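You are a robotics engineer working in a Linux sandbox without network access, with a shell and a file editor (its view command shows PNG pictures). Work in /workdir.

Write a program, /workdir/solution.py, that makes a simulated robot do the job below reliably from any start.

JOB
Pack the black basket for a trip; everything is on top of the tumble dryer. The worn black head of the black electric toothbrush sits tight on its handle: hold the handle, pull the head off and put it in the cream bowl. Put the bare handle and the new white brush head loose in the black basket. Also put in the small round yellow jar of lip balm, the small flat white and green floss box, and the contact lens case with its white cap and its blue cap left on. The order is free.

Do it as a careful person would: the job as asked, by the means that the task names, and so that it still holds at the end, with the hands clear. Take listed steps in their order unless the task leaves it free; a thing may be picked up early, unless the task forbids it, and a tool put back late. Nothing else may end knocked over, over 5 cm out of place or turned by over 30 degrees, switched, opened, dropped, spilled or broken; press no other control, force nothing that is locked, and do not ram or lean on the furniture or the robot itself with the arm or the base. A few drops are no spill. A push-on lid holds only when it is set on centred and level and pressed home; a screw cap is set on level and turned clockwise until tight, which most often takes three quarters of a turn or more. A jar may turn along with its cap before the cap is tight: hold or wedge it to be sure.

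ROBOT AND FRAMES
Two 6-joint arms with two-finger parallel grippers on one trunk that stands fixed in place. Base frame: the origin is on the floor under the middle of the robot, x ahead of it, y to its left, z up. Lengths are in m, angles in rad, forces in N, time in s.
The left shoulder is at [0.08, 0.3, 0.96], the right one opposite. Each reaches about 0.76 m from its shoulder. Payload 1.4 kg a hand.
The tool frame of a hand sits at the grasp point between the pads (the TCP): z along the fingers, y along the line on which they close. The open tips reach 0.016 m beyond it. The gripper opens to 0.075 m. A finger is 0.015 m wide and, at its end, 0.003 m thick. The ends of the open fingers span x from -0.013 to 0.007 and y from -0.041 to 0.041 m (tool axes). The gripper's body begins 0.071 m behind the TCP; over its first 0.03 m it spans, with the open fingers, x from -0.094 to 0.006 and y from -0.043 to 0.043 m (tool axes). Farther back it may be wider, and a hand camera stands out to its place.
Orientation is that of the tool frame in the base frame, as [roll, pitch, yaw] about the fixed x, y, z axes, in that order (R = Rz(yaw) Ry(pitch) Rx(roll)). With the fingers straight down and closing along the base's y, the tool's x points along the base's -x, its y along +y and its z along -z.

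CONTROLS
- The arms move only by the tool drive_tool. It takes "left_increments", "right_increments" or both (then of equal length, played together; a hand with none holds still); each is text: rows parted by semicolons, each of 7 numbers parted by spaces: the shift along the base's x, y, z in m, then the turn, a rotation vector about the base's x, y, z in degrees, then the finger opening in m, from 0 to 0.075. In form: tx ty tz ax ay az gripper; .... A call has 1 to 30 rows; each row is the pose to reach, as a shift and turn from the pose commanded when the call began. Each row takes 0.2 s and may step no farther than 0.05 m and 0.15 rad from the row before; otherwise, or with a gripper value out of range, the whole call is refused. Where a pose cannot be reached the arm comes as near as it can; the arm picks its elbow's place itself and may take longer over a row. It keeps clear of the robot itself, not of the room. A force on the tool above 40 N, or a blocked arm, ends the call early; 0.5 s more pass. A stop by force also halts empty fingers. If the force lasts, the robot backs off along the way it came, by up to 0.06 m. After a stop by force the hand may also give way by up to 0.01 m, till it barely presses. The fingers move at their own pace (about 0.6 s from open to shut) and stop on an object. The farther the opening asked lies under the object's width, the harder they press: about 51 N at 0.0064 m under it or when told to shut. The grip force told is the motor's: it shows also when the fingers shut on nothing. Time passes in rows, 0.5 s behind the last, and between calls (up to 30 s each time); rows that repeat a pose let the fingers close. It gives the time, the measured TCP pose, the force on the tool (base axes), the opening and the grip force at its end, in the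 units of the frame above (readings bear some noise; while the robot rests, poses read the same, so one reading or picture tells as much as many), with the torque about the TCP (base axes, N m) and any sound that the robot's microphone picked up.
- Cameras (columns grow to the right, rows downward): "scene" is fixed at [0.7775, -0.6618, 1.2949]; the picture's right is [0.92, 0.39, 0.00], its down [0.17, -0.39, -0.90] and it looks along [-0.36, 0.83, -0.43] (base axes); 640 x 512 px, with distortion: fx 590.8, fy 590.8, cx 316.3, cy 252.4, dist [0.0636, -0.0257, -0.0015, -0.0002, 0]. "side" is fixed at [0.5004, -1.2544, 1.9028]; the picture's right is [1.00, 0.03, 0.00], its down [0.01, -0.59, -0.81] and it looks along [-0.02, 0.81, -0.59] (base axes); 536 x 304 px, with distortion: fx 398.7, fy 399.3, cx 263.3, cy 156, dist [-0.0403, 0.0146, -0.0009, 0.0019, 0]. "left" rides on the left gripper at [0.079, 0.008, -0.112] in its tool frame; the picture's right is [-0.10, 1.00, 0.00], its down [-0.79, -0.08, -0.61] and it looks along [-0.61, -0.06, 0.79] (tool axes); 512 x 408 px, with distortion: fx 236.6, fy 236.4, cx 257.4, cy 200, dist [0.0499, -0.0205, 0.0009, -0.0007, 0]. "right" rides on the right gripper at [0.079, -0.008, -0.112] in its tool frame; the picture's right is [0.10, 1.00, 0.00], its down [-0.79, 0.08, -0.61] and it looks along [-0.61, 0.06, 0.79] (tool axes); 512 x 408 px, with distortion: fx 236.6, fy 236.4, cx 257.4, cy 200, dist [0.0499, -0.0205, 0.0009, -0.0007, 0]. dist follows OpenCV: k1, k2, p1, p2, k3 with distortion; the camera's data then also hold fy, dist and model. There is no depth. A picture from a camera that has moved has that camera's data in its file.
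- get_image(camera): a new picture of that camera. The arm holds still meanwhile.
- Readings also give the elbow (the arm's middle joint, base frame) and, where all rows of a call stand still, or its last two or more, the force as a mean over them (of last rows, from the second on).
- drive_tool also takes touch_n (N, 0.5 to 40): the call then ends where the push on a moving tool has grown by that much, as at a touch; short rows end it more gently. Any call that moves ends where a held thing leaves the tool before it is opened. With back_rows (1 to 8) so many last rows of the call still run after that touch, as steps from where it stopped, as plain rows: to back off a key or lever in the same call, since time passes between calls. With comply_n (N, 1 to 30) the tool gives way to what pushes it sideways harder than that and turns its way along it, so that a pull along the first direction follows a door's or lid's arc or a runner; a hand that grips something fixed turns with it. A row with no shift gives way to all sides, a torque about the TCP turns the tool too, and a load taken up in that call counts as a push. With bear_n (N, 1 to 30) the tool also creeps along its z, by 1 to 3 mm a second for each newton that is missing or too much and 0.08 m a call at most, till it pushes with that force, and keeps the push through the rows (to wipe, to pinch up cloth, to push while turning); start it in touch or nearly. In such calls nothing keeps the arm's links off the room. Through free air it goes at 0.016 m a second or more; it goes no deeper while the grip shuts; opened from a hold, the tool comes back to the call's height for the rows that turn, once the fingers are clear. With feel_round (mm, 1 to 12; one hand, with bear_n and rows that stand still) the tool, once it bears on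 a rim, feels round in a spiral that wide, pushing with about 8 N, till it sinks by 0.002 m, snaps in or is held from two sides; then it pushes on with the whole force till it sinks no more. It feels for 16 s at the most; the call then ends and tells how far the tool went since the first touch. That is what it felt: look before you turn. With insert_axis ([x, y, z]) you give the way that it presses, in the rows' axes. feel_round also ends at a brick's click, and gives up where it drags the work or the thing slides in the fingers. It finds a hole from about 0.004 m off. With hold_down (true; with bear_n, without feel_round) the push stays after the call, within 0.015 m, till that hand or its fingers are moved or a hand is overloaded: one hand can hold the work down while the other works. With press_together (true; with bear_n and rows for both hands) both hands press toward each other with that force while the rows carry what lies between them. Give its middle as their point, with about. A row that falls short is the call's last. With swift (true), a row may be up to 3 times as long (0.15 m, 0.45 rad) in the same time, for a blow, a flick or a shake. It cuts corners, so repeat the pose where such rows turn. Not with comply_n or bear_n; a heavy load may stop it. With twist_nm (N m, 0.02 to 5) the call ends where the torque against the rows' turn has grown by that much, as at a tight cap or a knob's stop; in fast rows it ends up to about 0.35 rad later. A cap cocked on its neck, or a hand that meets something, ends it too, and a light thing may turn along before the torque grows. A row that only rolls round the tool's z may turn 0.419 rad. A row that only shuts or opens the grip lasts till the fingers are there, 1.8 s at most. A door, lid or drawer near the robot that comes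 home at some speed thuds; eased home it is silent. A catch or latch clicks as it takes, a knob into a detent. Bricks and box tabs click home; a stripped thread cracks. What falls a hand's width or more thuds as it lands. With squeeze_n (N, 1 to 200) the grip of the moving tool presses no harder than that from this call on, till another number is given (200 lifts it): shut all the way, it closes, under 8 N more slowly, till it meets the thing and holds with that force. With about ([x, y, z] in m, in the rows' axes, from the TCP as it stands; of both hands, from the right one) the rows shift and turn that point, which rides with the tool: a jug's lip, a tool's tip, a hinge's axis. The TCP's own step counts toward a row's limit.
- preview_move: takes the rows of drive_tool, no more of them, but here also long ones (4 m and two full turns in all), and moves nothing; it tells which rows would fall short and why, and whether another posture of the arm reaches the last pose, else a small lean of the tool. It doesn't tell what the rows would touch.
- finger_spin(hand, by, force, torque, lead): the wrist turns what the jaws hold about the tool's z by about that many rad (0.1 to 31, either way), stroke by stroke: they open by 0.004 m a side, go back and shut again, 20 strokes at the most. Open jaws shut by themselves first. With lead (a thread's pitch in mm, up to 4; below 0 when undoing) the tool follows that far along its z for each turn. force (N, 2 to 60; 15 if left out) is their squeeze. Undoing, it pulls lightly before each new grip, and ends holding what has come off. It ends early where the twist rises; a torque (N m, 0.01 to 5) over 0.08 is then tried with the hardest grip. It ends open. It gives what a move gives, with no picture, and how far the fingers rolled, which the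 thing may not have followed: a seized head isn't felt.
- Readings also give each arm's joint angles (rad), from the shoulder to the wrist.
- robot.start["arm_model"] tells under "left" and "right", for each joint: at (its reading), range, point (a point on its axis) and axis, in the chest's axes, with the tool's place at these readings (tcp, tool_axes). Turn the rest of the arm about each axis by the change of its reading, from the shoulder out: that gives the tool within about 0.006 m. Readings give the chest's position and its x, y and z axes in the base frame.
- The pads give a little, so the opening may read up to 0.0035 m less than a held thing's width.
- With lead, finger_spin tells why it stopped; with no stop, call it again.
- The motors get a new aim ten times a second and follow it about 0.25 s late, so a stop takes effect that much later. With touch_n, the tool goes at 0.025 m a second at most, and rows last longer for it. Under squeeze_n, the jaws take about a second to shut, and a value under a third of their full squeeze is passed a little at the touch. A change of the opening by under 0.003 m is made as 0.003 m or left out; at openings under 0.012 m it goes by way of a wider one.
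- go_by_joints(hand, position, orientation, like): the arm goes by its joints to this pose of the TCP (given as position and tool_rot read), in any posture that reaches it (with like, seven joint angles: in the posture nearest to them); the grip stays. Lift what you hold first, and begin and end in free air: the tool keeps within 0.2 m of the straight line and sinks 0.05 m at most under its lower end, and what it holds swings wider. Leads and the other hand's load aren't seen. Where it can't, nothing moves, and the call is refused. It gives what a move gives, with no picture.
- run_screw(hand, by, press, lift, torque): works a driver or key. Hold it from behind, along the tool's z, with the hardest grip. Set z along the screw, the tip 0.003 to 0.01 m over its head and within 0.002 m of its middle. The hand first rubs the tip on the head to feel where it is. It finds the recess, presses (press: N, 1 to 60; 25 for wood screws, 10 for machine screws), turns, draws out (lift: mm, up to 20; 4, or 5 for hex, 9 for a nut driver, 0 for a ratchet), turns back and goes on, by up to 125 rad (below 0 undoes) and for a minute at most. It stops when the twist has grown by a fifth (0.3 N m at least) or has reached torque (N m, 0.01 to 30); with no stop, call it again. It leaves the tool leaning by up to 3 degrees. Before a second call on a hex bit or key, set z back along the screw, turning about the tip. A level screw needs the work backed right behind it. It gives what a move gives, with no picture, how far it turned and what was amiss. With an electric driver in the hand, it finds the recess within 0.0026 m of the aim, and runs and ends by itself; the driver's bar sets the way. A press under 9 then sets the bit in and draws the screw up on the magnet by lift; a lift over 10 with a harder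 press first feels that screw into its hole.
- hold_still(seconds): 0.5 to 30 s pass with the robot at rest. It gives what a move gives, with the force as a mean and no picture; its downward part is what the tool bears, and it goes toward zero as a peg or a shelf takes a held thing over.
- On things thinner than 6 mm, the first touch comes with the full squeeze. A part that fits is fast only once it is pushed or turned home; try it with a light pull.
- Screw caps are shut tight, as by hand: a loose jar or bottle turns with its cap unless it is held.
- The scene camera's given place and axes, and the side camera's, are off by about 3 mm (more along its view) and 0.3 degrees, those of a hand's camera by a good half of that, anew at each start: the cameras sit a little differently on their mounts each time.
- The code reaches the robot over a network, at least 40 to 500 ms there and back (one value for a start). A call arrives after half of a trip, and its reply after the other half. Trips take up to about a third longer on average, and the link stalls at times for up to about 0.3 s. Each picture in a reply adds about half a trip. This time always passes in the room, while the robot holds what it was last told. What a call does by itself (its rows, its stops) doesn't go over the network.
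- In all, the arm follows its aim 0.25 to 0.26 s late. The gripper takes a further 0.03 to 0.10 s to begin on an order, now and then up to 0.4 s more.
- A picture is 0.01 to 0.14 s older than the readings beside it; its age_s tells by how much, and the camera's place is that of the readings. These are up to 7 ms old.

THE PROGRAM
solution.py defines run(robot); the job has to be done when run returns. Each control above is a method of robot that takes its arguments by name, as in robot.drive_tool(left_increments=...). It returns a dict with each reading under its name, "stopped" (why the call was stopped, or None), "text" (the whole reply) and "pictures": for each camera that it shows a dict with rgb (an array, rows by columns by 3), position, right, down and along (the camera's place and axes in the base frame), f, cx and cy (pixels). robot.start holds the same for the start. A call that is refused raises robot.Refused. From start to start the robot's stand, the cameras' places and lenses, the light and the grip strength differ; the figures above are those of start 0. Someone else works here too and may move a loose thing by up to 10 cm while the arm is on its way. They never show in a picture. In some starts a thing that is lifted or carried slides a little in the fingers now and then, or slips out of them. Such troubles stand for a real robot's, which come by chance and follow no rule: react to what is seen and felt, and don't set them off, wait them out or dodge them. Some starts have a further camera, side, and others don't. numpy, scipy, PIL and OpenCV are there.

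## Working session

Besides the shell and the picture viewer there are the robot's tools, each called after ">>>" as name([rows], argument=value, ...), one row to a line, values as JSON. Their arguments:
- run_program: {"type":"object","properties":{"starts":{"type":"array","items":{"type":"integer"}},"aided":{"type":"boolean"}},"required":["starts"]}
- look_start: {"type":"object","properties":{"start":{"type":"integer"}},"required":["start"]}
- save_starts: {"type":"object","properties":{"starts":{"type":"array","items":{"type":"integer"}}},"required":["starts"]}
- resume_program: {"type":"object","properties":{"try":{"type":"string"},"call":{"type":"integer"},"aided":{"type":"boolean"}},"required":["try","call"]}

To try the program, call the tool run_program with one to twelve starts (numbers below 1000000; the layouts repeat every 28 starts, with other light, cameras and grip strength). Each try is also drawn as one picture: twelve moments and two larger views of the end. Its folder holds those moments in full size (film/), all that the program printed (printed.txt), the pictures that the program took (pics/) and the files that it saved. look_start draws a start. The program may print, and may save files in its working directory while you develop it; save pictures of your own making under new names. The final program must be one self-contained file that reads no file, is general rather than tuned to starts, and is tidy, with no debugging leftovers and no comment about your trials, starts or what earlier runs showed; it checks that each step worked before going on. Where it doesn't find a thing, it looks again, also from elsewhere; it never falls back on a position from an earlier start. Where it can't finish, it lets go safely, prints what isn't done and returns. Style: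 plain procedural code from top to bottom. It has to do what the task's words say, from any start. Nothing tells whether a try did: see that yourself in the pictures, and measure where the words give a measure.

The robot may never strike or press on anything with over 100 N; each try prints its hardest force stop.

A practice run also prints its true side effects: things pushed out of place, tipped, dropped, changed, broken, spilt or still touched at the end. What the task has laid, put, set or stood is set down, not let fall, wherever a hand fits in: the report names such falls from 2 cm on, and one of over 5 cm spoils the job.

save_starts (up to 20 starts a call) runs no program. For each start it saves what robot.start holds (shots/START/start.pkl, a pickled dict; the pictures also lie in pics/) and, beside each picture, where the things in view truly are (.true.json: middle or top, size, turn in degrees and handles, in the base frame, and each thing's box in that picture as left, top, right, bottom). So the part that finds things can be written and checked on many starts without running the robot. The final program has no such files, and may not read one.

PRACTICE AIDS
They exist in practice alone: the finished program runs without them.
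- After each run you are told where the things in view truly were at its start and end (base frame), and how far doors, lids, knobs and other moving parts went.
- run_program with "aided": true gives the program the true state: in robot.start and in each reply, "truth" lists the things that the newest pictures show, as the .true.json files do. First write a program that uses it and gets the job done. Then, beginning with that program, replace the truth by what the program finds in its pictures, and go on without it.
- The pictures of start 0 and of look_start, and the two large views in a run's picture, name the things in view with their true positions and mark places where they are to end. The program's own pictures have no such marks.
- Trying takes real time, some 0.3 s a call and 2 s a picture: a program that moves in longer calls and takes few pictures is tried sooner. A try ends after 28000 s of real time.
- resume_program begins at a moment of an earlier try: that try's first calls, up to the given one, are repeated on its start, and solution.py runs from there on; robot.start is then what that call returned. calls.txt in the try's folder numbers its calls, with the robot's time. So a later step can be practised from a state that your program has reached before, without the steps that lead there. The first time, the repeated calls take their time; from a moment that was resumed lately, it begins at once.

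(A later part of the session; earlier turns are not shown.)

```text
truly, at the start (base frame, m): electric toothbrush middle [0.506, 0.22, 0.866], turned -90.0 degrees; black brush basket top [0.48, 0.08, 0.853], turned 0.0 degrees; lip balm jar middle [0.54, -0.03, 0.863], turned -90.0 degrees; sealed floss box middle [0.47, 0.32, 0.858], turned -90.0 degrees; contact lens case middle [0.45, -0.04, 0.856], turned 0.0 degrees; new brush head middle [0.519, -0.131, 0.856], turned 0.0 degrees; worn brush head middle [0.389, 0.22, 0.865], turned -90.0 degrees; tumble dryer water tank middle [0.378, 0.308, 0.768], slid to 0.0 (shut 0.0, open 0.2); lather bowl middle [0.6, 0.32, 0.873], turned -90.0 degrees; tumble dryer start button middle [0.304, -0.135, 0.76], slid to -0.0 (shut 0.0, open 0.002); tumble dryer program dial middle [0.296, 0.125, 0.776], turned to 0.0 degrees (shut 0.0, open 315.0); black brush basket middle [0.48, 0.08, 0.895], turned 0.0 degrees; washing machine start button middle [0.324, 0.495, 0.76], slid to -0.0 (shut 0.0, open 0.002); white lens case cap middle [0.434, -0.04, 0.86], turned 0.0 degrees; blue lens case cap middle [0.466, -0.04, 0.86], turned 0.0 degrees; tumble dryer power button middle [0.304, -0.03, 0.76], slid to -0.0 (shut 0.0, open 0.002)
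truly, at the end (base frame, m): electric toothbrush middle [0.491, 0.079, 0.884], turned -111.0 degrees; black brush basket top [0.48, 0.08, 0.853], turned 0.0 degrees; lip balm jar middle [0.523, 0.101, 0.867], turned -73.0 degrees; sealed floss box middle [0.449, 0.077, 0.862], turned -179.0 degrees; new brush head middle [0.45, 0.112, 0.869], turned -33.0 degrees; tumble dryer water tank middle [0.378, 0.308, 0.768], slid to 0.0 (shut 0.0, open 0.2); lather bowl middle [0.6, 0.32, 0.873], turned -90.0 degrees; worn brush head middle [0.61, 0.325, 0.88], turned -120.0 degrees; tumble dryer program dial middle [0.296, 0.125, 0.776], turned to 0.0 degrees (shut 0.0, open 315.0); blue lens case cap middle [0.485, 0.099, 0.864], turned 92.0 degrees; tumble dryer start button middle [0.304, -0.135, 0.76], slid to -0.0 (shut 0.0, open 0.002); black brush basket middle [0.48, 0.08, 0.895], turned 0.0 degrees; white lens case cap middle [0.486, 0.067, 0.864], turned 92.0 degrees; blue hand towel middle [0.581, 0.585, 0.858], its own corners [[0.428, 0.484, 0.855], [0.728, 0.484, 0.854], [0.729, 0.492, 0.863], [0.431, 0.493, 0.864]], 58% lying open; tumble dryer power button middle [0.304, -0.03, 0.76], slid to -0.0 (shut 0.0, open 0.002)
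truly, parts that move: tumble dryer water tank slides from 0 (shut) to 200 (open) mm: 0 at the start, 0 to 0 on the way, 0 at the end; tumble dryer start button slides from 0 (shut) to 2 (open) mm: -0 at the start, -0 to -0 on the way, -0 at the end; tumble dryer program dial turns from 0 (shut) to 315 (open) degrees: 0 at the start, 0 to 0 on the way, 0 at the end; washing machine start button slides from 0 (shut) to 2 (open) mm: -0 at the start, -0 to -0 on the way, -0 at the end; tumble dryer power button slides from 0 (shut) to 2 (open) mm: -0 at the start, -0 to -0 on the way, -0 at the end; toothbrush power button slides from 0 (shut) to 3 (open) mm: -0 at the start, -0 to -0 on the way, -0 at the end

start 132: the program ran to its end; ended at 335 s after 194 calls; force stops 0; side effects: none; picture: runs/053_start132/film.png
truly, at the start (base frame, m): electric toothbrush middle [0.506, 0.17, 0.866], turned -90.0 degrees; black brush basket top [0.48, 0.03, 0.853], turned 0.0 degrees; lip balm jar middle [0.54, -0.08, 0.863], turned -90.0 degrees; sealed floss box middle [0.47, 0.27, 0.858], turned -90.0 degrees; contact lens case middle [0.45, -0.09, 0.856], turned 0.0 degrees; new brush head middle [0.519, -0.181, 0.856], turned 0.0 degrees; tumble dryer water tank middle [0.378, 0.258, 0.768], slid to 0.0 (shut 0.0, open 0.2); worn brush head middle [0.389, 0.17, 0.865], turned -90.0 degrees; lather bowl middle [0.6, 0.27, 0.873], turned -90.0 degrees; washing machine start button middle [0.324, 0.445, 0.76], slid to -0.0 (shut 0.0, open 0.002); white lens case cap middle [0.434, -0.09, 0.86], turned 0.0 degrees; blue lens case cap middle [0.466, -0.09, 0.86], turned 0.0 degrees; tumble dryer program dial middle [0.296, 0.075, 0.776],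 turned to 0.0 degrees (shut 0.0, open 315.0); black brush basket middle [0.48, 0.03, 0.895], turned 0.0 degrees; blue hand towel middle [0.581, 0.535, 0.858], its own corners [[0.428, 0.434, 0.855], [0.728, 0.434, 0.854], [0.729, 0.442, 0.863], [0.431, 0.443, 0.864]], 58% lying open; tooth mug middle [0.7, -0.15, 0.898], turned -90.0 degrees
truly, at the end (base frame, m): electric toothbrush middle [0.495, 0.03, 0.884], turned -107.0 degrees; black brush basket top [0.485, 0.031, 0.853], turned 0.0 degrees; lip balm jar middle [0.536, 0.049, 0.867], turned -81.0 degrees; sealed floss box middle [0.451, 0.02, 0.862], turned 180.0 degrees; new brush head middle [0.463, 0.06, 0.87], turned -100.0 degrees; tumble dryer water tank middle [0.378, 0.258, 0.768], slid to 0.0 (shut 0.0, open 0.2); tumble dryer start button middle [0.304, -0.185, 0.76], slid to -0.0 (shut 0.0, open 0.002); lather bowl middle [0.6, 0.27, 0.873], turned -90.0 degrees; worn brush head middle [0.607, 0.275, 0.882], turned 114.0 degrees; blue hand towel middle [0.581, 0.535, 0.858], its own corners [[0.428, 0.434, 0.855], [0.728, 0.434, 0.854], [0.729, 0.442, 0.863], [0.431, 0.443, 0.864]], 58% lying open; tumble dryer power button middle [0.304, -0.08, 0.76], slid to -0.0 (shut 0.0, open 0.002); tumble dryer program dial middle [0.296, 0.075, 0.776], turned to 0.0 degrees (shut 0.0, open 315.0); blue lens case cap middle [0.499, 0.047, 0.864], turned 88.0 degrees; black brush basket middle [0.485, 0.031, 0.895], turned 0.0 degrees; washing machine program dial middle [0.316, 0.705, 0.776], turned to 0.0 degrees (shut 0.0, open 315.0); white lens case cap middle [0.497, 0.015, 0.864], turned 88.0 degrees
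truly, parts that move: tumble dryer water tank slides from 0 (shut) to 200 (open) mm: 0 at the start, 0 to 0 on the way, 0 at the end; washing machine start button slides from 0 (shut) to 2 (open) mm: -0 at the start, -0 to -0 on the way, -0 at the end; tumble dryer program dial turns from 0 (shut) to 315 (open) degrees: 0 at the start, 0 to 0 on the way, 0 at the end; washing machine program dial turns from 0 (shut) to 315 (open) degrees: 0 at the start, 0 to 0 on the way, 0 at the end; toothbrush power button slides from 0 (shut) to 3 (open) mm: -0 at the start, -0 to -0 on the way, -0 at the end; tumble dryer door turns from 0 (shut) to 130 (open) degrees: 0 at the start, 0 to 0 on the way, 0 at the end; tumble dryer start button slides from 0 (shut) to 2 (open) mm: -0 at the start, -0 to -0 on the way, -0 at the end; tumble dryer power button slides from 0 (shut) to 2 (open) mm: -0 at the start, -0 to -0 on the way, -0 at the end

start 133: the program ran to its end; ended at 397 s after 198 calls; force stops 0; side effects: none; picture: runs/053_start133/film.png
truly, at the start (base frame, m): electric toothbrush middle [0.556, 0.12, 0.866], turned -90.0 degrees; black brush basket top [0.53, -0.02, 0.853], turned 0.0 degrees; lip balm jar middle [0.59, -0.13, 0.863], turned -90.0 degrees; sealed floss box middle [0.52, 0.22, 0.858], turned -90.0 degrees; contact lens case middle [0.5, -0.14, 0.856], turned 0.0 degrees; new brush head middle [0.569, -0.231, 0.856], turned 0.0 degrees; tumble dryer start button middle [0.354, -0.235, 0.76], slid to -0.0 (shut 0.0, open 0.002); tumble dryer water tank middle [0.428, 0.208, 0.768], slid to 0.0 (shut 0.0, open 0.2); washing machine start button middle [0.374, 0.395, 0.76], slid to -0.0 (shut 0.0, open 0.002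); white lens case cap middle [0.484, -0.14, 0.86], turned 0.0 degrees; worn brush head middle [0.439, 0.12, 0.865], turned -90.0 degrees; blue lens case cap middle [0.516, -0.14, 0.86], turned 0.0 degrees; tumble dryer power button middle [0.354, -0.13, 0.76], slid to -0.0 (shut 0.0, open 0.002); washing machine power button middle [0.374, 0.5, 0.76], slid to -0.0 (shut 0.0, open 0.002); lather bowl middle [0.65, 0.22, 0.873], turned -90.0 degrees; tumble dryer program dial middle [0.346, 0.025, 0.776], turned to 0.0 degrees (shut 0.0, open 315.0)
truly, at the end (base frame, m): electric toothbrush middle [0.524, -0.02, 0.889], turned 125.0 degrees; black brush basket top [0.527, -0.023, 0.853], turned -1.0 degrees; lip balm jar middle [0.577, -0.015, 0.867], turned -72.0 degrees; sealed floss box middle [0.508, -0.034, 0.862], turned -179.0 degrees; new brush head middle [0.483, -0.007, 0.862], turned -62.0 degrees; tumble dryer start button middle [0.354, -0.235, 0.76], slid to -0.0 (shut 0.0, open 0.002); tumble dryer water tank middle [0.428, 0.208, 0.768], slid to 0.0 (shut 0.0, open 0.2); tumble dryer power button middle [0.354, -0.13, 0.76], slid to -0.0 (shut 0.0, open 0.002); blue hand towel middle [0.631, 0.485, 0.858], its own corners [[0.478, 0.384, 0.855], [0.778, 0.384, 0.854], [0.779, 0.392, 0.863], [0.481, 0.393, 0.864]], 58% lying open; lather bowl middle [0.65, 0.22, 0.873], turned -90.0 degrees; worn brush head middle [0.663, 0.223, 0.882], turned 162.0 degrees; washing machine program dial middle [0.366, 0.655, 0.776], turned to 0.0 degrees (shut 0.0, open 315.0); tumble dryer program dial middle [0.346, 0.025, 0.776], turned to 0.0 degrees (shut 0.0, open 315.0); black brush basket middle [0.527, -0.023, 0.895], turned -1.0 degrees; white lens case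 cap middle [0.546, -0.037, 0.864], turned 93.0 degrees; blue lens case cap middle [0.544, -0.005, 0.864], turned 93.0 degrees
truly, parts that move: tumble dryer start button slides from 0 (shut) to 2 (open) mm: -0 at the start, -0 to -0 on the way, -0 at the end; tumble dryer water tank slides from 0 (shut) to 200 (open) mm: 0 at the start, 0 to 0 on the way, 0 at the end; washing machine start button slides from 0 (shut) to 2 (open) mm: -0 at the start, -0 to -0 on the way, -0 at the end; tumble dryer power button slides from 0 (shut) to 2 (open) mm: -0 at the start, -0 to -0 on the way, -0 at the end; washing machine power button slides from 0 (shut) to 2 (open) mm: -0 at the start, -0 to -0 on the way, -0 at the end; tumble dryer program dial turns from 0 (shut) to 315 (open) degrees: 0 at the start, 0 to 0 on the way, 0 at the end; washing machine program dial turns from 0 (shut) to 315 (open) degrees: 0 at the start, 0 to 0 on the way, 0 at the end; tumble dryer door turns from 0 (shut) to 130 (open) degrees: 0 at the start, 0 to 0 on the way, 0 at the end

start 134: the program ran to its end; ended at 316 s after 201 calls; force stops 0; side effects: none; picture: runs/053_start134/film.png
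truly, at the start (base frame, m): electric toothbrush middle [0.506, 0.22, 0.866], turned -90.0 degrees; black brush basket top [0.48, 0.08, 0.853], turned 0.0 degrees; lip balm jar middle [0.54, -0.03, 0.863], turned -90.0 degrees; sealed floss box middle [0.47, 0.32, 0.858], turned -90.0 degrees; contact lens case middle [0.45, -0.04, 0.856], turned 0.0 degrees; new brush head middle [0.519, -0.131, 0.856], turned 0.0 degrees; worn brush head middle [0.389, 0.22, 0.865], turned -90.0 degrees; tumble dryer water tank middle [0.378, 0.308, 0.768], slid to 0.0 (shut 0.0, open 0.2); lather bowl middle [0.6, 0.32, 0.873], turned -90.0 degrees; tumble dryer start button middle [0.304, -0.135, 0.76], slid to -0.0 (shut 0.0, open 0.002); tumble dryer program dial middle [0.296, 0.125, 0.776], turned to 0.0 degrees (shut 0.0, open 315.0); black brush basket middle [0.48, 0.08, 0.895], turned 0.0 degrees; washing machine start button middle [0.324, 0.495, 0.76], slid to -0.0 (shut 0.0, open 0.002); white lens case cap middle [0.434, -0.04, 0.86], turned 0.0 degrees; blue lens case cap middle [0.466, -0.04, 0.86], turned 0.0 degrees; blue hand towel middle [0.581, 0.585, 0.858], its own corners [[0.428, 0.484, 0.855], [0.728, 0.484, 0.854], [0.729, 0.492, 0.863], [0.431, 0.493, 0.864]], 58% lying open
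truly, at the end (base frame, m): electric toothbrush middle [0.478, 0.071, 0.884], turned -99.0 degrees; lip balm jar middle [0.522, 0.096, 0.867], turned -70.0 degrees; sealed floss box middle [0.439, 0.076, 0.862], turned -176.0 degrees; new brush head middle [0.451, 0.113, 0.869], turned 139.0 degrees; tumble dryer water tank middle [0.378, 0.308, 0.768], slid to 0.0 (shut 0.0, open 0.2); lather bowl middle [0.588, 0.334, 0.873], turned -85.0 degrees; worn brush head middle [0.601, 0.317, 0.885], turned 79.0 degrees; blue lens case cap middle [0.485, 0.1, 0.864], turned 87.0 degrees; tumble dryer program dial middle [0.296, 0.125, 0.776], turned to 0.0 degrees (shut 0.0, open 315.0); black brush basket middle [0.48, 0.08, 0.895], turned 0.0 degrees; tumble dryer start button middle [0.304, -0.135, 0.76], slid to -0.0 (shut 0.0, open 0.002); white lens case cap middle [0.484, 0.068, 0.864], turned 87.0 degrees; blue hand towel middle [0.581, 0.585, 0.858], its own corners [[0.428, 0.484, 0.855], [0.728, 0.484, 0.854], [0.729, 0.492, 0.863], [0.431, 0.493, 0.864]], 58% lying open
truly, parts that move: tumble dryer water tank slides from 0 (shut) to 200 (open) mm: 0 at the start, 0 to 0 on the way, 0 at the end; tumble dryer start button slides from 0 (shut) to 2 (open) mm: -0 at the start, -0 to -0 on the way, -0 at the end; tumble dryer program dial turns from 0 (shut) to 315 (open) degrees: 0 at the start, 0 to 0 on the way, 0 at the end; washing machine start button slides from 0 (shut) to 2 (open) mm: -0 at the start, -0 to -0 on the way, -0 at the end; tumble dryer power button slides from 0 (shut) to 2 (open) mm: -0 at the start, -0 to -0 on the way, -0 at the end; tumble dryer door turns from 0 (shut) to 130 (open) degrees: 0 at the start, 0 to 0 on the way,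 0 at the end; washing machine program dial turns from 0 (shut) to 315 (open) degrees: 0 at the start, 0 to 0 on the way, 0 at the end; toothbrush power button slides from 0 (shut) to 3 (open) mm: -0 at the start, -0 to -0 on the way, -0 at the end

start 135: the program ran to its end; ended at 363 s after 210 calls; force stops 0; side effects: none; picture: runs/053_start135/film.png
truly, at the start (base frame, m): electric toothbrush middle [0.506, 0.17, 0.866], turned -90.0 degrees; black brush basket top [0.48, 0.03, 0.853], turned 0.0 degrees; lip balm jar middle [0.54, -0.08, 0.863], turned -90.0 degrees; sealed floss box middle [0.47, 0.27, 0.858], turned -90.0 degrees; contact lens case middle [0.45, -0.09, 0.856], turned 0.0 degrees; new brush head middle [0.519, -0.181, 0.856], turned 0.0 degrees; tumble dryer water tank middle [0.378, 0.258, 0.768], slid to 0.0 (shut 0.0, open 0.2); worn brush head middle [0.389, 0.17, 0.865], turned -90.0 degrees; lather bowl middle [0.6, 0.27, 0.873], turned -90.0 degrees; white lens case cap middle [0.434, -0.09, 0.86], turned 0.0 degrees; blue lens case cap middle [0.466, -0.09, 0.86], turned 0.0 degrees; tumble dryer program dial middle [0.296, 0.075, 0.776], turned to 0.0 degrees (shut 0.0, open 315.0); black brush basket middle [0.48, 0.03, 0.895], turned 0.0 degrees; blue hand towel middle [0.581, 0.535, 0.858], its own corners [[0.428, 0.434, 0.855], [0.728, 0.434, 0.854], [0.729, 0.442, 0.863], [0.431, 0.443, 0.864]], 58% lying open; tooth mug middle [0.7, -0.15, 0.898], turned -90.0 degrees; washing machine program dial middle [0.316, 0.705, 0.776], turned to 0.0 degrees (shut 0.0, open 315.0)
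truly, at the end (base frame, m): electric toothbrush middle [0.488, 0.012, 0.884], turned 89.0 degrees; black brush basket top [0.48, 0.026, 0.853], turned 1.0 degrees; lip balm jar middle [0.525, 0.043, 0.867], turned -82.0 degrees; sealed floss box middle [0.444, 0.016, 0.862], turned -178.0 degrees; new brush head middle [0.462, 0.032, 0.876], turned 16.0 degrees; tumble dryer water tank middle [0.378, 0.258, 0.768], slid to 0.0 (shut 0.0, open 0.2); tumble dryer start button middle [0.304, -0.185, 0.76], slid to -0.0 (shut 0.0, open 0.002); lather bowl middle [0.6, 0.27, 0.873], turned -90.0 degrees; worn brush head middle [0.606, 0.263, 0.881], turned 122.0 degrees; blue hand towel middle [0.581, 0.535, 0.858], its own corners [[0.428, 0.434, 0.855], [0.728, 0.434, 0.854], [0.729, 0.442, 0.863], [0.431, 0.443, 0.864]], 58% lying open; tumble dryer power button middle [0.304, -0.08, 0.76], slid to -0.0 (shut 0.0, open 0.002); tumble dryer program dial middle [0.296, 0.075, 0.776], turned to 0.0 degrees (shut 0.0, open 315.0); blue lens case cap middle [0.492, 0.044, 0.865], turned 89.0 degrees; black brush basket middle [0.48, 0.026, 0.895], turned 1.0 degrees; washing machine program dial middle [0.316, 0.705, 0.776], turned to 0.0 degrees (shut 0.0, open 315.0); white lens case cap middle [0.491, 0.012, 0.864], turned 89.0 degrees
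truly, parts that move: tumble dryer water tank slides from 0 (shut) to 200 (open) mm: 0 at the start, 0 to 0 on the way, 0 at the end; tumble dryer program dial turns from 0 (shut) to 315 (open) degrees: 0 at the start, 0 to 0 on the way, 0 at the end; washing machine program dial turns from 0 (shut) to 315 (open) degrees: 0 at the start, 0 to 0 on the way, 0 at the end; tumble dryer power button slides from 0 (shut) to 2 (open) mm: -0 at the start, -0 to -0 on the way, -0 at the end; tumble dryer door turns from 0 (shut) to 130 (open) degrees: 0 at the start, 0 to 0 on the way, 0 at the end; toothbrush power button slides from 0 (shut) to 3 (open) mm: -0 at the start, -0 to -0 on the way, -0 at the end; tumble dryer start button slides from 0 (shut) to 2 (open) mm: -0 at the start, -0 to -0 on the way, -0 at the end

start 136: the program ran to its end; ended at 365 s after 203 calls; force stops 0; side effects: none; picture: runs/053_start136/film.png
truly, at the start (base frame, m): electric toothbrush middle [0.556, 0.12, 0.866], turned -90.0 degrees; black brush basket top [0.53, -0.02, 0.853], turned 0.0 degrees; lip balm jar middle [0.59, -0.13, 0.863], turned -90.0 degrees; sealed floss box middle [0.52, 0.22, 0.858], turned -90.0 degrees; contact lens case middle [0.5, -0.14, 0.856], turned 0.0 degrees; new brush head middle [0.569, -0.231, 0.856], turned 0.0 degrees; tumble dryer start button middle [0.354, -0.235, 0.76], slid to -0.0 (shut 0.0, open 0.002); tumble dryer water tank middle [0.428, 0.208, 0.768], slid to 0.0 (shut 0.0, open 0.2); washing machine start button middle [0.374, 0.395, 0.76], slid to -0.0 (shut 0.0, open 0.002); worn brush head middle [0.439, 0.12, 0.865], turned -90.0 degrees; white lens case cap middle [0.484, -0.14, 0.86],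 turned 0.0 degrees; blue lens case cap middle [0.516, -0.14, 0.86], turned 0.0 degrees; tumble dryer power button middle [0.354, -0.13, 0.76], slid to -0.0 (shut 0.0, open 0.002); washing machine power button middle [0.374, 0.5, 0.76], slid to -0.0 (shut 0.0, open 0.002); lather bowl middle [0.65, 0.22, 0.873], turned -90.0 degrees; tumble dryer program dial middle [0.346, 0.025, 0.776], turned to 0.0 degrees (shut 0.0, open 315.0)
truly, at the end (base frame, m): electric toothbrush middle [0.534, -0.026, 0.884], turned 78.0 degrees; black brush basket top [0.53, -0.018, 0.853], turned -1.0 degrees; lip balm jar middle [0.588, -0.004, 0.867], turned -61.0 degrees; sealed floss box middle [0.508, -0.02, 0.862], turned 175.0 degrees; new brush head middle [0.496, 0.015, 0.862], turned -92.0 degrees; tumble dryer start button middle [0.354, -0.235, 0.76], slid to -0.0 (shut 0.0, open 0.002); tumble dryer power button middle [0.354, -0.13, 0.76], slid to -0.0 (shut 0.0, open 0.002); blue hand towel middle [0.631, 0.485, 0.858], its own corners [[0.478, 0.384, 0.855], [0.778, 0.384, 0.854], [0.779, 0.392, 0.863], [0.481, 0.393, 0.864]], 58% lying open; worn brush head middle [0.658, 0.229, 0.884], turned -15.0 degrees; lather bowl middle [0.651, 0.219, 0.873], turned -90.0 degrees; washing machine program dial middle [0.366, 0.655, 0.776], turned to 0.0 degrees (shut 0.0, open 315.0); tumble dryer program dial middle [0.346, 0.025, 0.776], turned to 0.0 degrees (shut 0.0, open 315.0); black brush basket middle [0.53, -0.018, 0.895], turned -1.0 degrees
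truly, parts that move: tumble dryer start button slides from 0 (shut) to 2 (open) mm: -0 at the start, -0 to -0 on the way, -0 at the end; tumble dryer water tank slides from 0 (shut) to 200 (open) mm: 0 at the start, 0 to 0 on the way, 0 at the end; washing machine start button slides from 0 (shut) to 2 (open) mm: -0 at the start, -0 to -0 on the way, -0 at the end; tumble dryer power button slides from 0 (shut) to 2 (open) mm: -0 at the start, -0 to -0 on the way, -0 at the end; washing machine power button slides from 0 (shut) to 2 (open) mm: -0 at the start, -0 to -0 on the way, -0 at the end; tumble dryer program dial turns from 0 (shut) to 315 (open) degrees: 0 at the start, 0 to 0 on the way, 0 at the end; washing machine program dial turns from 0 (shut) to 315 (open) degrees: 0 at the start, 0 to 0 on the way, 0 at the end; tumble dryer door turns from 0 (shut) to 130 (open) degrees: 0 at the start, 0 to 0 on the way, 0 at the end

start 137: the program ran to its end; ended at 346 s after 199 calls; force stops 0; side effects: none; picture: runs/053_start137/film.png
truly, at the start (base frame, m): electric toothbrush middle [0.506, 0.22, 0.866], turned -90.0 degrees; black brush basket top [0.48, 0.08, 0.853], turned 0.0 degrees; lip balm jar middle [0.54, -0.03, 0.863], turned -90.0 degrees; sealed floss box middle [0.47, 0.32, 0.858], turned -90.0 degrees; contact lens case middle [0.45, -0.04, 0.856], turned 0.0 degrees; new brush head middle [0.519, -0.131, 0.856], turned 0.0 degrees; worn brush head middle [0.389, 0.22, 0.865], turned -90.0 degrees; tumble dryer water tank middle [0.378, 0.308, 0.768], slid to 0.0 (shut 0.0, open 0.2); lather bowl middle [0.6, 0.32, 0.873], turned -90.0 degrees; tumble dryer start button middle [0.304, -0.135, 0.76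], slid to -0.0 (shut 0.0, open 0.002); tumble dryer program dial middle [0.296, 0.125, 0.776], turned to 0.0 degrees (shut 0.0, open 315.0); black brush basket middle [0.48, 0.08, 0.895], turned 0.0 degrees; washing machine start button middle [0.324, 0.495, 0.76], slid to -0.0 (shut 0.0, open 0.002); white lens case cap middle [0.434, -0.04, 0.86], turned 0.0 degrees; blue lens case cap middle [0.466, -0.04, 0.86], turned 0.0 degrees; tumble dryer power button middle [0.304, -0.03, 0.76], slid to -0.0 (shut 0.0, open 0.002)
truly, at the end (base frame, m): electric toothbrush middle [0.47, 0.09, 0.889], turned 102.0 degrees; black brush basket top [0.48, 0.079, 0.853], turned 0.0 degrees; lip balm jar middle [0.524, 0.091, 0.867], turned -81.0 degrees; sealed floss box middle [0.445, 0.075, 0.862], turned 176.0 degrees; new brush head middle [0.454, 0.113, 0.87], turned -90.0 degrees; tumble dryer water tank middle [0.378, 0.308, 0.768], slid to 0.0 (shut 0.0, open 0.2); washing machine start button middle [0.324, 0.495, 0.76], slid to -0.0 (shut 0.0, open 0.002); worn brush head middle [0.606, 0.308, 0.882], turned -83.0 degrees; lather bowl middle [0.611, 0.305, 0.873], turned -72.0 degrees; tumble dryer start button middle [0.304, -0.135, 0.76], slid to -0.0 (shut 0.0, open 0.002); tumble dryer program dial middle [0.296, 0.125, 0.776], turned to 0.0 degrees (shut 0.0, open 315.0); blue lens case cap middle [0.491, 0.096, 0.864], turned 86.0 degrees; black brush basket middle [0.48, 0.079, 0.895], turned 0.0 degrees; white lens case cap middle [0.488, 0.064, 0.864], turned 86.0 degrees; blue hand towel middle [0.581, 0.585, 0.858], its own corners [[0.428, 0.484, 0.855], [0.728, 0.484, 0.854], [0.729, 0.492, 0.863], [0.431, 0.493, 0.864]], 58% lying open; tumble dryer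 power button middle [0.304, -0.03, 0.76], slid to -0.0 (shut 0.0, open 0.002)
truly, parts that move: tumble dryer water tank slides from 0 (shut) to 200 (open) mm: 0 at the start, 0 to 0 on the way, 0 at the end; tumble dryer start button slides from 0 (shut) to 2 (open) mm: -0 at the start, -0 to -0 on the way, -0 at the end; tumble dryer program dial turns from 0 (shut) to 315 (open) degrees: 0 at the start, 0 to 0 on the way, 0 at the end; washing machine start button slides from 0 (shut) to 2 (open) mm: -0 at the start, -0 to -0 on the way, -0 at the end; tumble dryer power button slides from 0 (shut) to 2 (open) mm: -0 at the start, -0 to -0 on the way, -0 at the end; toothbrush power button slides from 0 (shut) to 3 (open) mm: -0 at the start, -0 to -0 on the way, -0 at the end

start 138: the program ran to its end; ended at 337 s after 201 calls; force stops 0; side effects: none; picture: runs/053_start138/film.png
truly, at the start (base frame, m): electric toothbrush middle [0.506, 0.17, 0.866], turned -90.0 degrees; black brush basket top [0.48, 0.03, 0.853], turned 0.0 degrees; lip balm jar middle [0.54, -0.08, 0.863], turned -90.0 degrees; sealed floss box middle [0.47, 0.27, 0.858], turned -90.0 degrees; contact lens case middle [0.45, -0.09, 0.856], turned 0.0 degrees; new brush head middle [0.519, -0.181, 0.856], turned 0.0 degrees; tumble dryer water tank middle [0.378, 0.258, 0.768], slid to 0.0 (shut 0.0, open 0.2); worn brush head middle [0.389, 0.17, 0.865], turned -90.0 degrees; tumble dryer start button middle [0.304, -0.185, 0.76], slid to -0.0 (shut 0.0, open 0.002); lather bowl middle [0.6, 0.27, 0.873], turned -90.0 degrees; washing machine start button middle [0.324, 0.445, 0.76], slid to -0.0 (shut 0.0, open 0.002); white lens case cap middle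 [0.434, -0.09, 0.86], turned 0.0 degrees; blue lens case cap middle [0.466, -0.09, 0.86], turned 0.0 degrees; tumble dryer program dial middle [0.296, 0.075, 0.776], turned to 0.0 degrees (shut 0.0, open 315.0); black brush basket middle [0.48, 0.03, 0.895], turned 0.0 degrees; blue hand towel middle [0.581, 0.535, 0.858], its own corners [[0.428, 0.434, 0.855], [0.728, 0.434, 0.854], [0.729, 0.442, 0.863], [0.431, 0.443, 0.864]], 58% lying open
truly, at the end (base frame, m): electric toothbrush middle [0.488, 0.019, 0.885], turned -85.0 degrees; black brush basket top [0.479, 0.03, 0.853], turned 0.0 degrees; lip balm jar middle [0.525, 0.044, 0.867], turned -45.0 degrees; sealed floss box middle [0.44, 0.023, 0.862], turned -176.0 degrees; new brush head middle [0.456, 0.041, 0.877], turned -70.0 degrees; tumble dryer water tank middle [0.378, 0.258, 0.768], slid to 0.0 (shut 0.0, open 0.2); tumble dryer start button middle [0.304, -0.185, 0.76], slid to -0.0 (shut 0.0, open 0.002); worn brush head middle [0.597, 0.271, 0.881], turned -110.0 degrees; lather bowl middle [0.6, 0.268, 0.873], turned -88.0 degrees; blue hand towel middle [0.581, 0.535, 0.858], its own corners [[0.428, 0.434, 0.855], [0.728, 0.434, 0.854], [0.729, 0.442, 0.863], [0.431, 0.443, 0.864]], 58% lying open; tumble dryer power button middle [0.304, -0.08, 0.76], slid to -0.0 (shut 0.0, open 0.002); tumble dryer program dial middle [0.296, 0.075, 0.776], turned to 0.0 degrees (shut 0.0, open 315.0); blue lens case cap middle [0.488, 0.051, 0.866], turned 85.0 degrees; black brush basket middle [0.479, 0.03, 0.895], turned 0.0 degrees; white lens case cap middle [0.485, 0.019, 0.866], turned 85.0 degrees; toothbrush power button middle [0.521, 0.026, 0.887], slid to -0.0 (shut 0.0, open 0.003)
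truly, parts that move: tumble dryer water tank slides from 0 (shut) to 200 (open) mm: 0 at the start, 0 to 0 on the way, 0 at the end; tumble dryer start button slides from 0 (shut) to 2 (open) mm: -0 at the start, -0 to -0 on the way, -0 at the end; washing machine start button slides from 0 (shut) to 2 (open) mm: -0 at the start, -0 to -0 on the way, -0 at the end; tumble dryer program dial turns from 0 (shut) to 315 (open) degrees: 0 at the start, 0 to 0 on the way, 0 at the end; tumble dryer power button slides from 0 (shut) to 2 (open) mm: -0 at the start, -0 to -0 on the way, -0 at the end; washing machine program dial turns from 0 (shut) to 315 (open) degrees: 0 at the start, 0 to 0 on the way, 0 at the end; toothbrush power button slides from 0 (shut) to 3 (open) mm: -0 at the start, -0 to -0 on the way, -0 at the end; tumble dryer door turns from 0 (shut) to 130 (open) degrees: 0 at the start, 0 to 0 on the way, 0 at the end

start 139: the program ran to its end; ended at 439 s after 216 calls; force stops 0; side effects: none; picture: runs/053_start139/film.png
truly, at the start (base frame, m): electric toothbrush middle [0.506, 0.22, 0.866], turned -90.0 degrees; black brush basket top [0.48, 0.08, 0.853], turned 0.0 degrees; lip balm jar middle [0.54, -0.03, 0.863], turned -90.0 degrees; sealed floss box middle [0.47, 0.32, 0.858], turned -90.0 degrees; contact lens case middle [0.45, -0.04, 0.856], turned 0.0 degrees; new brush head middle [0.519, -0.131, 0.856], turned 0.0 degrees; worn brush head middle [0.389, 0.22, 0.865], turned -90.0 degrees; tumble dryer water tank middle [0.378, 0.308, 0.768], slid to 0.0 (shut 0.0, open 0.2); lather bowl middle [0.6, 0.32, 0.873], turned -90.0 degrees; tumble dryer start button middle [0.304, -0.135, 0.76], slid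 to -0.0 (shut 0.0, open 0.002); tumble dryer program dial middle [0.296, 0.125, 0.776], turned to 0.0 degrees (shut 0.0, open 315.0); black brush basket middle [0.48, 0.08, 0.895], turned 0.0 degrees; white lens case cap middle [0.434, -0.04, 0.86], turned 0.0 degrees; blue lens case cap middle [0.466, -0.04, 0.86], turned 0.0 degrees; blue hand towel middle [0.581, 0.585, 0.858], its own corners [[0.428, 0.484, 0.855], [0.728, 0.484, 0.854], [0.729, 0.492, 0.863], [0.431, 0.493, 0.864]], 58% lying open; tooth mug middle [0.7, -0.1, 0.898], turned -90.0 degrees
truly, at the end (base frame, m): electric toothbrush middle [0.488, 0.063, 0.884], turned 84.0 degrees; black brush basket top [0.479, 0.08, 0.853], turned 0.0 degrees; lip balm jar middle [0.527, 0.094, 0.867], turned -93.0 degrees; sealed floss box middle [0.441, 0.07, 0.862], turned -175.0 degrees; new brush head middle [0.451, 0.113, 0.87], turned -117.0 degrees; tumble dryer water tank middle [0.378, 0.308, 0.768], slid to 0.0 (shut 0.0, open 0.2); lather bowl middle [0.6, 0.32, 0.873], turned -90.0 degrees; worn brush head middle [0.611, 0.328, 0.883], turned 81.0 degrees; tumble dryer program dial middle [0.296, 0.125, 0.776], turned to 0.0 degrees (shut 0.0, open 315.0); blue lens case cap middle [0.491, 0.101, 0.865], turned 87.0 degrees; black brush basket middle [0.479, 0.08, 0.895], turned 0.0 degrees; tumble dryer start button middle [0.304, -0.135, 0.76], slid to -0.0 (shut 0.0, open 0.002); white lens case cap middle [0.49, 0.069, 0.864], turned 87.0 degrees; blue hand towel middle [0.581, 0.585, 0.858], its own corners [[0.428, 0.484, 0.855], [0.728, 0.484, 0.854], [0.729, 0.492, 0.863], [0.431, 0.493, 0.864]], 58% lying open
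truly, parts that move: tumble dryer water tank slides from 0 (shut) to 200 (open) mm: 0 at the start, 0 to 0 on the way, 0 at the end; tumble dryer start button slides from 0 (shut) to 2 (open) mm: -0 at the start, -0 to -0 on the way, -0 at the end; tumble dryer program dial turns from 0 (shut) to 315 (open) degrees: 0 at the start, 0 to 0 on the way, 0 at the end; tumble dryer power button slides from 0 (shut) to 2 (open) mm: -0 at the start, -0 to -0 on the way, -0 at the end; tumble dryer door turns from 0 (shut) to 130 (open) degrees: 0 at the start, 0 to 0 on the way, 0 at the end; toothbrush power button slides from 0 (shut) to 3 (open) mm: -0 at the start, -0 to -0 on the way, -0 at the end; washing machine start button slides from 0 (shut) to 2 (open) mm: -0 at the start, -0 to -0 on the way, -0 at the end
```

```bash
cd /workdir; ls; ls runs | tail -30; ls runs/053_start129 runs/053_start129/film runs/053_start129/pics; cat runs/053_start129/printed.txt
```

```text
dev
pics
runs
shots
solution.py
src
start0
050_start108
050_start110
050_start112
051_start105
051_start106
051_start108
052_start116
052_start117
052_start118
052_start119
052_start120
052_start121
052_start122
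052_start123
052_start124
052_start125
052_start126
052_start127
053_start128
053_start129
053_start130
053_start131
053_start132
053_start133
053_start134
053_start135
053_start136
053_start137
053_start138
053_start139
runs/053_start129:
calls.txt
film
film.png
pics
printed.txt
solution.py

runs/053_start129/film:
00_0s.png
01_21s.png
02_39s.png
03_57s.png
04_76s.png
05_93s.png
06_106s.png
07_130s.png
08_157s.png
09_188s.png
10_221s.png
11_261s.png

runs/053_start129/pics:
000_left.json
000_left.png
000_right.json
000_right.png
000_scene.json
000_scene.png
000_side.json
000_side.png
003_left.json
003_left.png
006_left.json
006_left.png
008_left.json
008_left.png
012_right.json
012_right.png
015_right.json
015_right.png
017_right.json
017_right.png
021_left.json
021_left.png
031_left.json
031_left.png
049_right.json
049_right.png
059_right.json
059_right.png
076_right.json
076_right.png
085_right.json
085_right.png
101_right.json
101_right.png
110_right.json
110_right.png
127_left.json
127_left.png
137_left.json
137_left.png
140_left.json
140_left.png
142_left.json
142_left.png
144_left.json
144_left.png
146_left.json
146_left.png
149_left.json
149_left.png
151_left.json
151_left.png
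154_left.json
154_left.png
157_right.json
157_right.png
159_right.json
159_right.png
162_right.json
162_right.png
164_right.json
164_right.png
166_right.json
166_right.png
168_right.json
168_right.png
171_right.json
171_right.png
173_left.json
173_left.png
175_left.json
175_left.png
177_left.json
177_left.png
181_right.json
181_right.png
183_right.json
183_right.png
185_right.json
185_right.png
Not done: the worn head is not known to be in the bowl.
Not done: the handle is not known to be in the basket.
```

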